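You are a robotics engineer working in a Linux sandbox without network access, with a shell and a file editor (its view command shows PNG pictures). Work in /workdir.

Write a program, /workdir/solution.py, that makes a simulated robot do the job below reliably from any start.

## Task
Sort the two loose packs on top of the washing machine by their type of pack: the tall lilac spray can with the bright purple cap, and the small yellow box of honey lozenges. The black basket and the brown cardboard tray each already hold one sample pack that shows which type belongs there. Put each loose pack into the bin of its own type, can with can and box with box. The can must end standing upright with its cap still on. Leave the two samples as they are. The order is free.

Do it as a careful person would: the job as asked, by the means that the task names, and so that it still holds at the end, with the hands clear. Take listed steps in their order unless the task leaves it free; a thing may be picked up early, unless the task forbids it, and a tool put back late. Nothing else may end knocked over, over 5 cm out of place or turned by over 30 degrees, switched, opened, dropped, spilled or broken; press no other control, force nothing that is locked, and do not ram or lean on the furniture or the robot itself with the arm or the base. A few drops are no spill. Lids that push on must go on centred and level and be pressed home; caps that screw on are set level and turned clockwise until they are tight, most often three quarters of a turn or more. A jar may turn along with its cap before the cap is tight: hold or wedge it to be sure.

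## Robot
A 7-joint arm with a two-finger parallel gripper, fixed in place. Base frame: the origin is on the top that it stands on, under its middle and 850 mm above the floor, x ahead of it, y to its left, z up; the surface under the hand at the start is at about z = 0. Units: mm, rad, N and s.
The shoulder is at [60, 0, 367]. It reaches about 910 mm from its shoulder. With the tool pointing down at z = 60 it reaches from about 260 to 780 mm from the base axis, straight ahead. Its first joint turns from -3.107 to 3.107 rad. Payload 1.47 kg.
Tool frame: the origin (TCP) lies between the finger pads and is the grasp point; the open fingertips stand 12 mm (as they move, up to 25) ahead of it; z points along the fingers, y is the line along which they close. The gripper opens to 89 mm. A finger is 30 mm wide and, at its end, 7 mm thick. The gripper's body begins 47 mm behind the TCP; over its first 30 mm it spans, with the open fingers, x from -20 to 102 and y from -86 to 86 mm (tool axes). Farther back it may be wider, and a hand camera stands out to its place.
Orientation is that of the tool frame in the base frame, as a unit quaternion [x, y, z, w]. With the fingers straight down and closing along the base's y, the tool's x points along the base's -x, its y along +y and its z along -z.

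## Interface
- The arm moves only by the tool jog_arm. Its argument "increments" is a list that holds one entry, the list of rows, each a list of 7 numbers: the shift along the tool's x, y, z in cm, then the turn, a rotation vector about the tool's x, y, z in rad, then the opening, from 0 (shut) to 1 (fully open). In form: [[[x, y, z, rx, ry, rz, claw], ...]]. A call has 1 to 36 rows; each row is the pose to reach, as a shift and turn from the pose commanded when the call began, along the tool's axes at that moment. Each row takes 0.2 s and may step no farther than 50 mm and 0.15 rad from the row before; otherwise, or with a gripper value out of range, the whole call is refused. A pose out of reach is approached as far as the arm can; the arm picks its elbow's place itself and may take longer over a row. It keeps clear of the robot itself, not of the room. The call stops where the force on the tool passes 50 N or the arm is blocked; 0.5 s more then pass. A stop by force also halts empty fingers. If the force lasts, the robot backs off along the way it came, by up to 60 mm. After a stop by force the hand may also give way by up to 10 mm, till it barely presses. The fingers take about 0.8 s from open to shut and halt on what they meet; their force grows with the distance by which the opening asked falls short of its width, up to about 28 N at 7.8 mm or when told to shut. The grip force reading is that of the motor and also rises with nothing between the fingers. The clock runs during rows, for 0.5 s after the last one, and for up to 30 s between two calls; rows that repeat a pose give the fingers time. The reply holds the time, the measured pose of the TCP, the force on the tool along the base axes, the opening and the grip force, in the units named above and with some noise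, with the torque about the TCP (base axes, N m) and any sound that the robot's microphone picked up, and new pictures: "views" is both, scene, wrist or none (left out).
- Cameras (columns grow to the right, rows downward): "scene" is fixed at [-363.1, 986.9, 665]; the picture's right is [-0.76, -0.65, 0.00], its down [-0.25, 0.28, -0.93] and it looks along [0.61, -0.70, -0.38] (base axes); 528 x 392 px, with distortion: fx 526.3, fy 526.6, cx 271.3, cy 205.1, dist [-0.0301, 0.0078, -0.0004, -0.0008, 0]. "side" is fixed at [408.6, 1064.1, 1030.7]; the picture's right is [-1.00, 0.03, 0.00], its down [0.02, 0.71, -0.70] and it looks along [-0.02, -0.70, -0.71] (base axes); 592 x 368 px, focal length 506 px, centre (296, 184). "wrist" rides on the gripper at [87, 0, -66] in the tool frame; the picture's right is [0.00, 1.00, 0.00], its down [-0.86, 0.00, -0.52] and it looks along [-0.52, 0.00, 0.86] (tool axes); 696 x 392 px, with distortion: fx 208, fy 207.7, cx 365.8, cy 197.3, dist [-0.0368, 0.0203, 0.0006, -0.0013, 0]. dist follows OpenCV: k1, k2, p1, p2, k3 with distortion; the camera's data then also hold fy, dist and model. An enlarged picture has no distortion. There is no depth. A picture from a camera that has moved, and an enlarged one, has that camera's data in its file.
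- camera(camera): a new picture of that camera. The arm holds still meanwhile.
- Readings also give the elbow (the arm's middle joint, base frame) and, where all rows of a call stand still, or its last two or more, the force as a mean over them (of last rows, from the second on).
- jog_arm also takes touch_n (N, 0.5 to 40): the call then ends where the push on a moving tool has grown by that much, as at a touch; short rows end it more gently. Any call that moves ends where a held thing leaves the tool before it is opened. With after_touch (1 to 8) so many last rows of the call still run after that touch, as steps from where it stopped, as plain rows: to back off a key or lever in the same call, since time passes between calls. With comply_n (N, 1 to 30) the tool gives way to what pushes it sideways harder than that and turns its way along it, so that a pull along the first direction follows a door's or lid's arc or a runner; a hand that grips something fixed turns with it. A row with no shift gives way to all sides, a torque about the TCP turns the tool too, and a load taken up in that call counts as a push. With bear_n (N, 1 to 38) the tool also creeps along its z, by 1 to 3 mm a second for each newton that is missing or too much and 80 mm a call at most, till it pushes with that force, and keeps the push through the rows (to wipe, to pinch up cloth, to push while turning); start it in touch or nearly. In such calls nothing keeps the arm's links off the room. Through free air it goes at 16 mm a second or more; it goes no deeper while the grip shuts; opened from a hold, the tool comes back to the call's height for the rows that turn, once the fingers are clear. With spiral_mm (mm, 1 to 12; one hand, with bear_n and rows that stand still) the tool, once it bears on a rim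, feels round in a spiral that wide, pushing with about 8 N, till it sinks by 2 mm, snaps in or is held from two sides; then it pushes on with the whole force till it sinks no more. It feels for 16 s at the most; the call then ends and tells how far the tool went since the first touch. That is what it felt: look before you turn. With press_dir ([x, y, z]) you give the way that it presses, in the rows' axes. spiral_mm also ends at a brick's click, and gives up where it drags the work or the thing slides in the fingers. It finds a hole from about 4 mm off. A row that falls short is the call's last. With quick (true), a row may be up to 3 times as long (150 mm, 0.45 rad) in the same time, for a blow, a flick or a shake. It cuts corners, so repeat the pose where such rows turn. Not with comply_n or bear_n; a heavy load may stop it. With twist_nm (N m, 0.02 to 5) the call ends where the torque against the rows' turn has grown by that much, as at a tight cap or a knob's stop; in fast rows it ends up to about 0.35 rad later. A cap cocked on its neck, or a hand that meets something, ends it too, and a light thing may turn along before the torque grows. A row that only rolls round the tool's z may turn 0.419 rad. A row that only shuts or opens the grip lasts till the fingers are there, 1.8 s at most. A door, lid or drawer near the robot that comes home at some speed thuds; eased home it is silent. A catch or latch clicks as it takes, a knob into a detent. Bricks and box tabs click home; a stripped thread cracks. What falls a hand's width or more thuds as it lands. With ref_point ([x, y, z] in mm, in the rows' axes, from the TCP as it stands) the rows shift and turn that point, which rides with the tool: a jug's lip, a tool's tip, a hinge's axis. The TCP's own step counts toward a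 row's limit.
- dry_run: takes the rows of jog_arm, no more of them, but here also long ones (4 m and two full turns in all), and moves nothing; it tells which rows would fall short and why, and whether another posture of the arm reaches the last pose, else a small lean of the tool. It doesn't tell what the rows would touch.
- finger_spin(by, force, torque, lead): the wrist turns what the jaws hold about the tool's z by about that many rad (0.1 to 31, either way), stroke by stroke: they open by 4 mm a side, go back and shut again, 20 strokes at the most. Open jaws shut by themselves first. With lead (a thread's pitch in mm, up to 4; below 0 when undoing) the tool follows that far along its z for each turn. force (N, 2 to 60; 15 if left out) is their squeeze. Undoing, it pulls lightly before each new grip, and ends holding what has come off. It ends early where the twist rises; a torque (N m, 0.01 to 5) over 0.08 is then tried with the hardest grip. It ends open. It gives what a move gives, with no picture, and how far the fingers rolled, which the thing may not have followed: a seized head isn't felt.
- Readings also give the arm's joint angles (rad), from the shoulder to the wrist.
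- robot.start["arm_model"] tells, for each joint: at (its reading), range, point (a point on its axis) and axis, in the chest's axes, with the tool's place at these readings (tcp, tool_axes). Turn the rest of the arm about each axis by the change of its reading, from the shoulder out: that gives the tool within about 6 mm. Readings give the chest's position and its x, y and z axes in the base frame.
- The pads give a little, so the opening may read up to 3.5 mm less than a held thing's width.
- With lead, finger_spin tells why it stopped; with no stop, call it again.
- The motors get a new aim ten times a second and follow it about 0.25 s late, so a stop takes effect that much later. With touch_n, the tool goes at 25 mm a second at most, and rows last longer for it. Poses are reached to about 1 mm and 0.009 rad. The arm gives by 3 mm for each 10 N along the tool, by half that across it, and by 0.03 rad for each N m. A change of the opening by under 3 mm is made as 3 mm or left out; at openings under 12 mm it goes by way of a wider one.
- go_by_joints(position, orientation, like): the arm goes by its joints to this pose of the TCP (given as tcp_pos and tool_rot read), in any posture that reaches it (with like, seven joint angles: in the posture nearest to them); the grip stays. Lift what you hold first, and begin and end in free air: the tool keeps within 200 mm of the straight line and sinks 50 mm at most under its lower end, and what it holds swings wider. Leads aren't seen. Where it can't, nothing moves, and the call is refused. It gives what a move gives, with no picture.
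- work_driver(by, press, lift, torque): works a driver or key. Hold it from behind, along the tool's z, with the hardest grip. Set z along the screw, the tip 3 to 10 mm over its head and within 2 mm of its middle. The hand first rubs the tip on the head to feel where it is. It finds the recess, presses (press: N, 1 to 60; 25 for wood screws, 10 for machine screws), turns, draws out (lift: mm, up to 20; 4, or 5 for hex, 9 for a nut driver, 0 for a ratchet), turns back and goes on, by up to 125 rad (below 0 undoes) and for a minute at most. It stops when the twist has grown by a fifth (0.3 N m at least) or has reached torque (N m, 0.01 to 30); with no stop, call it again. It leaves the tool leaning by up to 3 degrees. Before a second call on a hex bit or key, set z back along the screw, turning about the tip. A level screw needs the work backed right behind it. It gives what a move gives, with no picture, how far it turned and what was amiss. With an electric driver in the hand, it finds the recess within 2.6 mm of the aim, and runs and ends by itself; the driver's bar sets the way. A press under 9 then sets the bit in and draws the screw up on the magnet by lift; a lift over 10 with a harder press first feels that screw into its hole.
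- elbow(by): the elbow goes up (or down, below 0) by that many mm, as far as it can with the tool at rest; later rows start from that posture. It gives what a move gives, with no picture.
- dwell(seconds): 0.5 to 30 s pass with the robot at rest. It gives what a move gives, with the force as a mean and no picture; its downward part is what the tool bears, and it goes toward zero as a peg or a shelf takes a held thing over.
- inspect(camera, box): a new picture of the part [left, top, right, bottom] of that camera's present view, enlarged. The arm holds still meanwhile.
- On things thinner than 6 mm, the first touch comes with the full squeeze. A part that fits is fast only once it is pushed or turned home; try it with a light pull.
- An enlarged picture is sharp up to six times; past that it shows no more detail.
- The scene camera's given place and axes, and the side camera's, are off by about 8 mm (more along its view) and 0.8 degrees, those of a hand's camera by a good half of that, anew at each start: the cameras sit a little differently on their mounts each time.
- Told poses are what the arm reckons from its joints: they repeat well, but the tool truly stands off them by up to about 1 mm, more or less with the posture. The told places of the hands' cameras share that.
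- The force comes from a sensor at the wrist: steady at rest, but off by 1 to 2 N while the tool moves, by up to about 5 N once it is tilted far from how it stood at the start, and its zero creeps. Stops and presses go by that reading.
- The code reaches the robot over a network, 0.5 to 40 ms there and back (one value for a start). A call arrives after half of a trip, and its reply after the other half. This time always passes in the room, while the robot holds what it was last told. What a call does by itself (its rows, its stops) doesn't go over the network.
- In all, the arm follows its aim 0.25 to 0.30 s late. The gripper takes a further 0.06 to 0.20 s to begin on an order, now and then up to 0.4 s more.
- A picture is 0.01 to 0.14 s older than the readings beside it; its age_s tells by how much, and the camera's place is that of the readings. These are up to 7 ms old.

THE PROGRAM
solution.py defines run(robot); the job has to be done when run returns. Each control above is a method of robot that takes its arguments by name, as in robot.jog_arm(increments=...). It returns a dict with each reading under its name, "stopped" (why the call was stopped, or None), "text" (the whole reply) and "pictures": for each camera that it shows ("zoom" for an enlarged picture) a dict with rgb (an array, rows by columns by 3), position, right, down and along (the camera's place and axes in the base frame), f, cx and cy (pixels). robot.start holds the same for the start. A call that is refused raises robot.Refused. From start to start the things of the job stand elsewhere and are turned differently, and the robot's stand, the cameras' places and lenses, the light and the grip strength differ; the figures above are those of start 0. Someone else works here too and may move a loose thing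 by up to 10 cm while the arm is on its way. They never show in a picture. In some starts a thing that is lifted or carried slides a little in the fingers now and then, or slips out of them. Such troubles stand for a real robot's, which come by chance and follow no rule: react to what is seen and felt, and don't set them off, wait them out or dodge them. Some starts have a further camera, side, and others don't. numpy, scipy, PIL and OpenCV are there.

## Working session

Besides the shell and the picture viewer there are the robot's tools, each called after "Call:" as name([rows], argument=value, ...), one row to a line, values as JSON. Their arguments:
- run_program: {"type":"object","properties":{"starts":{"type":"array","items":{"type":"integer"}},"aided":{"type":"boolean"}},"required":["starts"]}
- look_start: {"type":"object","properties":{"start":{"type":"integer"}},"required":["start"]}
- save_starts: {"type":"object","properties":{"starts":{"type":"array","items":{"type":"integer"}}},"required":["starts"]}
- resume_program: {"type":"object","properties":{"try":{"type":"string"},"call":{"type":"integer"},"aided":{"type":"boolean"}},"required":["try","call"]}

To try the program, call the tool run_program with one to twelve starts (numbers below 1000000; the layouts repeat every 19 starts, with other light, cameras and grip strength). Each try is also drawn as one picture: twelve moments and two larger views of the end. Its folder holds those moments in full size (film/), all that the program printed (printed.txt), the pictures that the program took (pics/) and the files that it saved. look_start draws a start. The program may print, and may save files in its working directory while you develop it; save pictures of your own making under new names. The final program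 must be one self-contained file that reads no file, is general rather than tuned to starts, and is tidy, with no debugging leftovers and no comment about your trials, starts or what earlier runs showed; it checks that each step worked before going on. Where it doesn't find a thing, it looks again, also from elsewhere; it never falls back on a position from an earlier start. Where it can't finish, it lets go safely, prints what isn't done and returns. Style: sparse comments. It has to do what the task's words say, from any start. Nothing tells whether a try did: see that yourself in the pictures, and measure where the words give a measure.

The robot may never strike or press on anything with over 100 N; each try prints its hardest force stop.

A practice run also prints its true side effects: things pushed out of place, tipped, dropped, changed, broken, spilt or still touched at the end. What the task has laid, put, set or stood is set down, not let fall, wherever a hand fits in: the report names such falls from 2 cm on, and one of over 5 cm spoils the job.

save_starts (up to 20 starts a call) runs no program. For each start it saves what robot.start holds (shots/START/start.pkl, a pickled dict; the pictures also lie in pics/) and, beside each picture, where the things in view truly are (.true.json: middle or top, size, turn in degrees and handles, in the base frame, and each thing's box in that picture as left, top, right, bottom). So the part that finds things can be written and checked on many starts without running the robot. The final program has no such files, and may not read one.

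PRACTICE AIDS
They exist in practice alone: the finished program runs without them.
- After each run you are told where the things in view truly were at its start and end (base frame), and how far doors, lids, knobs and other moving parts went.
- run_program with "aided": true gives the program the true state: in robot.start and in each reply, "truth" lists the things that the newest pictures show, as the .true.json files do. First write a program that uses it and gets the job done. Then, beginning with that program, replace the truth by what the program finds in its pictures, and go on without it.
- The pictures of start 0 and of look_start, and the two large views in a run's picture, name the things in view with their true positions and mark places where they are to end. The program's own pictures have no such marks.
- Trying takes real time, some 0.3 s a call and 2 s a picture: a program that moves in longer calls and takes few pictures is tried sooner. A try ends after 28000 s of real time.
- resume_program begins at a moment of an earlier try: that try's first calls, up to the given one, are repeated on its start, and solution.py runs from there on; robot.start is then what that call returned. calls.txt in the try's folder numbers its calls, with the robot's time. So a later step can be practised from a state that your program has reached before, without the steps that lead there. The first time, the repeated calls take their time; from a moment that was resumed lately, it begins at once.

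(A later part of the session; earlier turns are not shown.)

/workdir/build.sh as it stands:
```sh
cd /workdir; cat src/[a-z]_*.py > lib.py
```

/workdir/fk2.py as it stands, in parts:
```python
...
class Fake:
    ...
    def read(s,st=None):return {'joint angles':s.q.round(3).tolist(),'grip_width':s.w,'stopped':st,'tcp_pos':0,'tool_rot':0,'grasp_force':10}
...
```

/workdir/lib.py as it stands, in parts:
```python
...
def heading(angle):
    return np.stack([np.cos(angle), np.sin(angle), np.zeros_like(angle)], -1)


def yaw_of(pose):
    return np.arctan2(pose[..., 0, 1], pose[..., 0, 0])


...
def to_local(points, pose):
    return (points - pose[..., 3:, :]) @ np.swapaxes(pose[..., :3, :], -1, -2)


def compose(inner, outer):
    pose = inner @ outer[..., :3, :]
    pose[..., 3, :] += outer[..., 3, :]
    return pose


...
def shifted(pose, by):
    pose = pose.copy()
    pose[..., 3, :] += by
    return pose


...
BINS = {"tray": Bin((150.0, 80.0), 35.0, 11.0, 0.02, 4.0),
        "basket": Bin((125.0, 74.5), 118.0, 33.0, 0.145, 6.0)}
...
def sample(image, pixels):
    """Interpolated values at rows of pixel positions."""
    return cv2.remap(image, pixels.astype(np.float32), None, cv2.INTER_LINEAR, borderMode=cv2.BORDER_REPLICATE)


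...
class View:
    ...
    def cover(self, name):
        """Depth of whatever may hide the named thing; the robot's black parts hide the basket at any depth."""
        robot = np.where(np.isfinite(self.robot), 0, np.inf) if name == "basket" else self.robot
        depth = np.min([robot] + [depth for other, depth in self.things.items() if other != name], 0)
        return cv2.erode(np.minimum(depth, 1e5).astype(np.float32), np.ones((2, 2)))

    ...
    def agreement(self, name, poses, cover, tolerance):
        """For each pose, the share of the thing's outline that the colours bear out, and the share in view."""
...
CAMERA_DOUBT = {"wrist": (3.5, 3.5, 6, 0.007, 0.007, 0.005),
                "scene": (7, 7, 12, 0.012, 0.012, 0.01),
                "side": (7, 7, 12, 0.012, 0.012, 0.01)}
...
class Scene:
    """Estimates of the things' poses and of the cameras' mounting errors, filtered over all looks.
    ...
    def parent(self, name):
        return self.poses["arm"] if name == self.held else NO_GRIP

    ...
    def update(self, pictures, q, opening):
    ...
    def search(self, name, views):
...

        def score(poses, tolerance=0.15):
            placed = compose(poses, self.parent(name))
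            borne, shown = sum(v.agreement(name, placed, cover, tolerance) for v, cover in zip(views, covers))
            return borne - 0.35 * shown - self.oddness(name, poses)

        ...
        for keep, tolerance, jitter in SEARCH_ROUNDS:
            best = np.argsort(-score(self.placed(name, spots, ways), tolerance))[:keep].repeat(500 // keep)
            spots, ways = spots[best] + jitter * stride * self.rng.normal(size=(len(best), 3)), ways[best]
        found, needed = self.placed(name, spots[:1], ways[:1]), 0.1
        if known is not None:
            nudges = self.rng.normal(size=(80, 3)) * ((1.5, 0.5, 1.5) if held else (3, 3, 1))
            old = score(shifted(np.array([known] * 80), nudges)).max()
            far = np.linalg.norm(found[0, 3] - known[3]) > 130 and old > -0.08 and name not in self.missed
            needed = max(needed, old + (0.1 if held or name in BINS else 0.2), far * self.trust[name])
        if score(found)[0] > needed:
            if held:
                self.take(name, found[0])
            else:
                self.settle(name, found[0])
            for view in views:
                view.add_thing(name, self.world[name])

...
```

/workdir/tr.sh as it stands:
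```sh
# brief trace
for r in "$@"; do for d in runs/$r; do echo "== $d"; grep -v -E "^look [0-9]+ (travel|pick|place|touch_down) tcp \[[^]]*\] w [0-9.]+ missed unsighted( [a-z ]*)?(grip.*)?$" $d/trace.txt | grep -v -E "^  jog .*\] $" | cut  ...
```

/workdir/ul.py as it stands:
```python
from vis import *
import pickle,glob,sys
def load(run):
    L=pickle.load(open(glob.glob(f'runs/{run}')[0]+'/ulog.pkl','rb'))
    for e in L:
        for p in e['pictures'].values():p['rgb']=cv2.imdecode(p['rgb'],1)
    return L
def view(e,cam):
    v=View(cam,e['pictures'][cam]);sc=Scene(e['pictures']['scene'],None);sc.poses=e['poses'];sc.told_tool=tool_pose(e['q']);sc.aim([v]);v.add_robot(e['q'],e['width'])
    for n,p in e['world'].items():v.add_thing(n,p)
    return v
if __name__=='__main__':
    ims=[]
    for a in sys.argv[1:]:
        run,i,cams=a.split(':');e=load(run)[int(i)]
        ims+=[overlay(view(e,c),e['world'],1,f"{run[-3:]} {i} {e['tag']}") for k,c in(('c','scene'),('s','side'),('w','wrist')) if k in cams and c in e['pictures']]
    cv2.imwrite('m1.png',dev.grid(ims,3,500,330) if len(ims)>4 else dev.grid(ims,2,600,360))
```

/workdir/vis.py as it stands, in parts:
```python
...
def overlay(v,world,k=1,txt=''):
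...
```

```bash
cd /workdir && export OMP_NUM_THREADS=1 OPENBLAS_NUM_THREADS=1; python - <<'E'
from ul import *
np.set_printoptions(suppress=True,precision=2,linewidth=190)
L=load('029_start99');print(list(L[0]['pictures']))
for i in(2,12,21,22,23,27,28,29,40):print(i,L[i]['tag'],L[i]['world']['tray'][3].round(),np.degrees(yaw_of(L[i]['world']['tray'])).round(),'tray' in L[i]['sighted'])
for i in(22,28):
  e=L[i]
  for nm,T in(('before',L[i-1]['world']['tray']),('after',e['world']['tray'])):
    print(i,nm,[(c,(v:=view(e,c)).agreement('tray',T[None],v.cover('tray'),.15)[:,0]) for c in e['pictures']])
E
python ul.py 029_start99:22:cw 029_start99:28:cw; W=130 bash tr.sh 029_start99 | grep -v "^  jog" | head -30
```

```text
['scene', 'wrist', 'side']
2 survey [332. -36.   0.] 90.0 True
12 pick [331. -37.   0.] 90.0 True
21 pick [331. -37.  -0.] 90.0 True
22 pick [354. -38.   0.] -92.0 True
23 recover [353. -38.   1.] -92.0 True
27 pick [353. -38.  -0.] -91.0 True
28 travel [330. -37.  -0.] -90.0 True
29 recover [330. -37.  -0.] -90.0 True
40 pick [330. -37.  -0.] -90.0 True
22 before [('scene', array([0., 0.])), ('side', array([0.33, 0.87])), ('wrist', array([0.45, 0.52]))]
22 after [('scene', array([0., 0.])), ('side', array([0.59, 0.9 ])), ('wrist', array([0.39, 0.46]))]
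28 before [('scene', array([0.26, 0.49])), ('side', array([0.52, 0.9 ])), ('wrist', array([0.4, 0.6]))]
28 after [('scene', array([0.38, 0.5 ])), ('side', array([0.31, 0.9 ])), ('wrist', array([0.57, 0.65]))]
== runs/029_start99
look 0 _i tcp [  -5. -515.  268.] w 88.7 missed unsighted taps 
look 1 _i tcp [  -5. -515.  268.] w 88.7 missed unsighted taps 
look 2 survey tcp [  35. -346.  320.] w 88.7 basket6 tray7 can6 box6 sample can7 sample box6 +taps missed unsighted 
plan box basket 7s cost 4477 (605 2003)
!! stopped in row 5: the held thing left the tool; the commanded pose is now the measured one ['place', 'travel', '_fol', 'follow'
look 9 recover tcp [ 172. -311.  137.] w 20.9 +box missed unsighted 
plan box basket 7s None
plan can tray 6s cost 1156 (362 168)
plan box basket 7s None
look 14 travel tcp [ 231. -139.  248.] w 53.1 can6 missed unsighted grip [-44.9  -0.6  23.5] [ 0.94 -0.   -0.35]
look 18 place tcp [ 308. -152.  203.] w 81.5 can6 missed unsighted 
plan box basket 7s None
plan box washer 8s cost 2198 (1178 173)
look 22 pick tcp [ 124. -322.   28.] w 88.4 tray23 missed unsighted 
!! the tray is not where it was ['pick', 'check_unchanged']
look 23 recover tcp [ 124. -322.   28.] w 88.4 missed unsighted 
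plan box basket 7s None
plan box washer 8s cost 1885 (1248 140)
look 28 travel tcp [  78. -295.   95.] w 69.3 tray23 box6 missed unsighted grip [ 4.3 -0.9 20. ] [ 0.01 -1.    0.01]
!! the tray is not where it was ['place', 'travel', 'check_unchanged']
look 29 recover tcp [  78. -295.   95.] w 69.3 missed unsighted grip [ 4.2 -1.1 21.3] [ 0.01 -1.    0.01]
plan box basket 1s None
plan box washer 4s cost 179 (0 127)
plan box basket 8s cost 3231 (932 1350)
!! the box is not where it was ['pick', 'travel', 'check_unchanged']
look 35 recover tcp [  37. -325.  176.] w 49.9 missed unsighted box 
look 36 survey tcp [ 255. -410.  376.] w 49.9 missed unsighted 
plan box basket 7s cost 3099 (671 1410)
look 47 survey tcp [ 146. -287.  413.] w 35.1 missed unsighted 
```

View /workdir/m1.png

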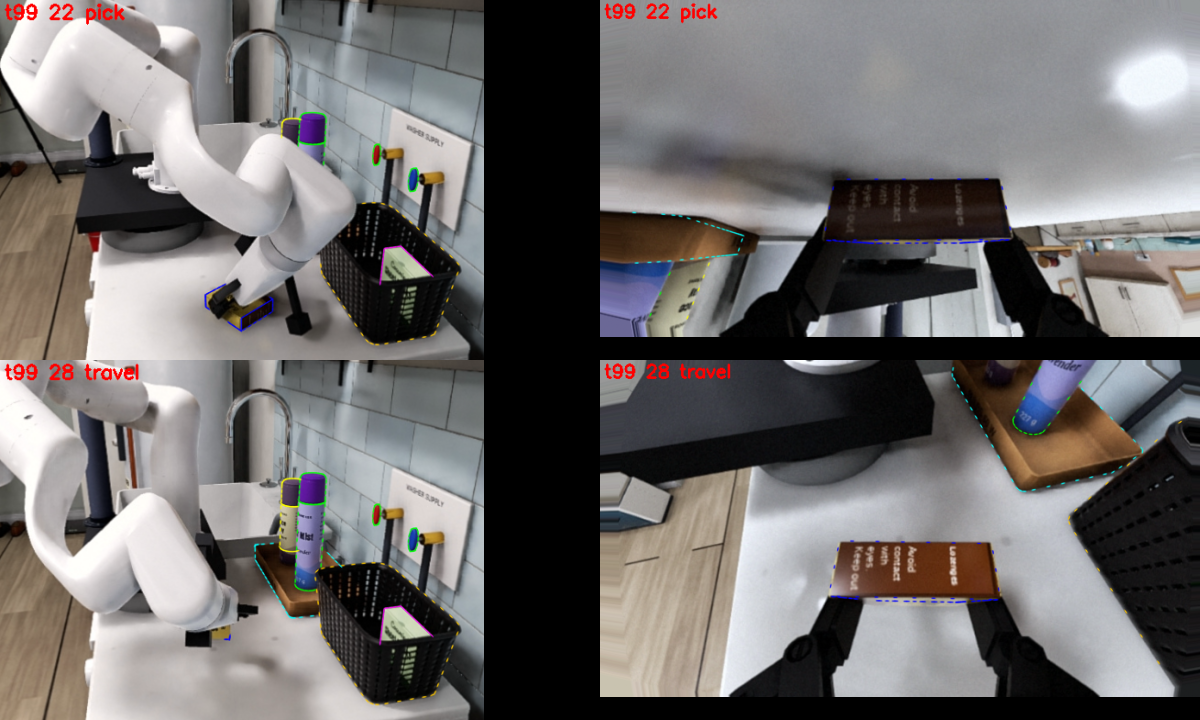

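```bash
cd /workdir && python - <<'E'
from ul import *
L=load('029_start99');ims=[]
for i in(21,22):
    e=L[i];v=view(e,'side');im=overlay(v,e['world'],1,str(i));c=v.centre+v.f*(lambda p:p[:2]/p[2])(to_local(e['world']['tray'][3:],v.pose)[0]);k=im.shape[1]/v.size[0]
    x,y=(c*k).astype(int);r=int(80*k);ims.append(cv2.resize(im[max(y-r,0):y+r,max(x-r,0):x+r],(400,400)))
x,y=c.astype(int);ims.append(cv2.resize(cv2.cvtColor((v.masks['orange']*255).astype(np.uint8),8)[max(y-80,0):y+80,max(x-80,0):x+80],(400,400)))
cv2.imwrite('m1.png',np.hstack(ims))
E
```

```text
(no output)
```

View /workdir/m1.png

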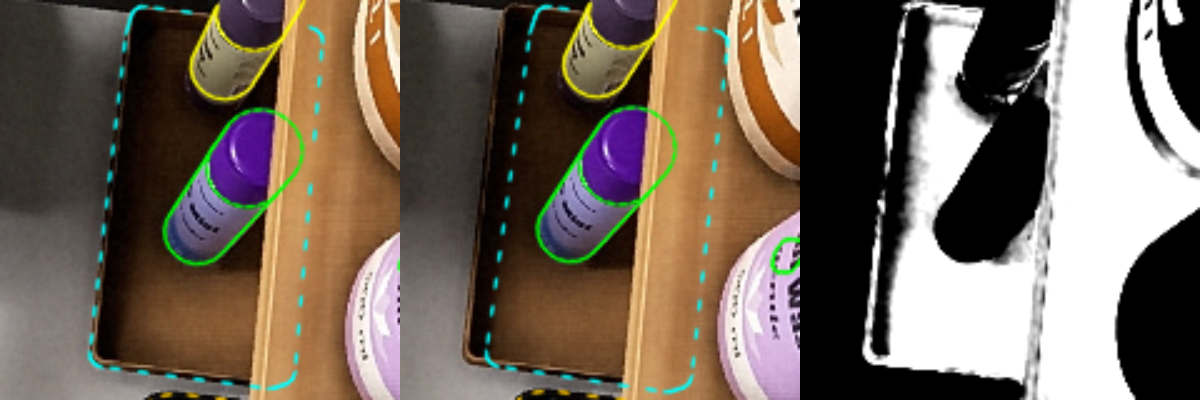

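```bash
cd /workdir && cp lib.py libv2.py && python - <<'E'
def sub(f,a,b):
    s=open(f).read();assert s.count(a)==1,(f,a,s.count(a));open(f,'w').write(s.replace(a,b))
f='src/c_sight.py'
sub(f,'''        def score(poses, tolerance=0.15):
            placed = compose(poses, self.parent(name))
            borne, shown = sum(v.agreement(name, placed, cover, tolerance) for v, cover in zip(views, covers))
''','''        def score(poses, tolerance=0.15, cameras=CAMERA_DOUBT):
            placed = compose(poses, self.parent(name))
            borne, shown = sum(view.agreement(name, placed, cover, tolerance)
                               for view, cover in zip(views, covers) if view.camera in cameras)
''')
sub(f,'''            needed = max(needed, old + (0.1 if held or name in BINS else 0.2), far * self.trust[name])
''','''            margin = 0.1 if held or name in BINS else 0.2
            if name in self.sighted - {"can", "box"}:
                # From afar, the edge of a shadow can pass for that of a bin or sample.
                before, after = score(np.array([known, found[0]]), cameras=["wrist"])
                margin += 0.2 * (after < before + 0.03)
            needed = max(needed, old + margin, far * self.trust[name])
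''')
E
bash build.sh; cat > mv.py <<'E'
# replay; at chosen looks displace one estimate (as if the thing had been moved) and count looks until it is found again
from ul import *
import copy,os
rng=np.random.default_rng(1)
for run in sys.argv[1:]:
    L=load(run);ns=bool(os.environ.get('NOSIDE'));P=lambda e:{k:v for k,v in e['pictures'].items() if not(ns and k=='side')}
    sc=Scene(L[0]['pictures']['scene'],np.random.default_rng(0));n=next(i for i,e in enumerate(L) if e['tag']=='travel')
    for e in L[:n]:sc.update(P(e),e['q'],e['width'])
    out=[]
    for name in('basket','tray','sample can','can','box'):
      for d in(30,80):
        s=copy.deepcopy(sc);true=s.poses[name];s.poses[name]=shifted(true,d*heading(rng.uniform(0,6.3)));k='never'
        for j,e in enumerate(L[n:n+3]):
            if e['held']:break
            s.update(P(e),e['q'],e['width'])
            if np.linalg.norm(s.poses[name][3]-true[3])<10:k=j;break
        out.append('%s%d:%s'%(name,d,k))
    print(run,*out,flush=True)
E
export OMP_NUM_THREADS=1 OPENBLAS_NUM_THREADS=1; (Q=1 timeout 570 python rp.py 029_start99 027_start86 027_start87 013_start46 > r1.txt 2>&1 & (timeout 280 python mv.py 029_start99 027_start86 027_start87 027_start88 027_start91; NOSIDE=1 timeout 280 python mv.py 029_start99 027_start86 027_start87 027_start88 027_start91) > r2.txt 2>&1; wait); grep -E "==|tray|basket|sample" r1.txt | cut -c1-110; cat r2.txt
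```

```text
== runs/029_start99
2 survey basket7 tray7 can7 box7 sample can8 sample box6 +taps 
== runs/027_start86
== runs/027_start87
== runs/013_start46
29 travel basket19 can6 box25 can [-46.4  -0.6  20.4] rot 0.00 | was [-42.   0.  34.]
31 travel tray13 can [-46.4  -1.1  21.1] rot 0.01 | was [-45.  -0.  28.]
029_start99 basket30:0 basket80:0 tray30:never tray80:never sample can30:0 sample can80:0 can30:0 can80:0 box30:0 box80:0
027_start86 basket30:0 basket80:0 tray30:0 tray80:0 sample can30:never sample can80:never can30:0 can80:0 box30:0 box80:0
027_start87 basket30:0 basket80:0 tray30:0 tray80:0 sample can30:0 sample can80:0 can30:0 can80:0 box30:0 box80:0
027_start88 basket30:0 basket80:0 tray30:0 tray80:0 sample can30:0 sample can80:0 can30:0 can80:0 box30:0 box80:0
027_start91 basket30:0 basket80:0 tray30:0 tray80:0 sample can30:0 sample can80:0 can30:0 can80:0 box30:0 box80:0
029_start99 basket30:0 basket80:0 tray30:2 tray80:0 sample can30:0 sample can80:0 can30:0 can80:0 box30:0 box80:0
027_start86 basket30:0 basket80:0 tray30:0 tray80:0 sample can30:never sample can80:0 can30:0 can80:0 box30:0 box80:0
027_start87 basket30:0 basket80:0 tray30:0 tray80:0 sample can30:0 sample can80:0 can30:0 can80:0 box30:0 box80:0
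027_start88 basket30:never basket80:never tray30:0 tray80:0 sample can30:0 sample can80:0 can30:0 can80:0 box30:0 box80:0
027_start91 basket30:1 basket80:0 tray30:0 tray80:0 sample can30:0 sample can80:0 can30:0 can80:0 box30:0 box80:0
```

```bash
cd /workdir && export OMP_NUM_THREADS=1 OPENBLAS_NUM_THREADS=1; cp libv2.py lib.py; (timeout 400 python mv.py 029_start99 027_start86 > r1.txt 2>&1 & NOSIDE=1 timeout 500 python mv.py 029_start99 027_start86 027_start87 027_start88 > r2.txt 2>&1; wait); bash build.sh; cat r1.txt r2.txt | tr ' ' '\n' | grep -E "start|never|:[12]" | tr '\n' ' '
```

```text
029_start99 tray30:never tray80:never 027_start86 can30:never can80:never 029_start99 027_start86 can30:never 027_start87 027_start88 basket30:never basket80:never 
```

```bash
cd /workdir && bash build.sh && cp lib.py solution.py && cp solution.py final_v3.txt && awk 'length>120{print FILENAME": "FNR}' solution.py; python -c "import solution" && diff final_v2.txt solution.py | head -30; grep -c "_pk\|_LOG" solution.py
```

```text
1231c1231
<         def score(poses, tolerance=0.15):
---
>         def score(poses, tolerance=0.15, cameras=CAMERA_DOUBT):
1233c1233,1234
<             borne, shown = sum(v.agreement(name, placed, cover, tolerance) for v, cover in zip(views, covers))
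---
>             borne, shown = sum(view.agreement(name, placed, cover, tolerance)
>                                for view, cover in zip(views, covers) if view.camera in cameras)
1254c1255,1260
<             needed = max(needed, old + (0.1 if held or name in BINS else 0.2), far * self.trust[name])
---
>             margin = 0.1 if held or name in BINS else 0.2
>             if name in self.sighted - {"can", "box"}:
>                 # From afar, the edge of a shadow can pass for that of a bin or sample.
>                 before, after = score(np.array([known, found[0]]), cameras=["wrist"])
>                 margin += 0.2 * (after < before + 0.03)
>             needed = max(needed, old + margin, far * self.trust[name])
0
```

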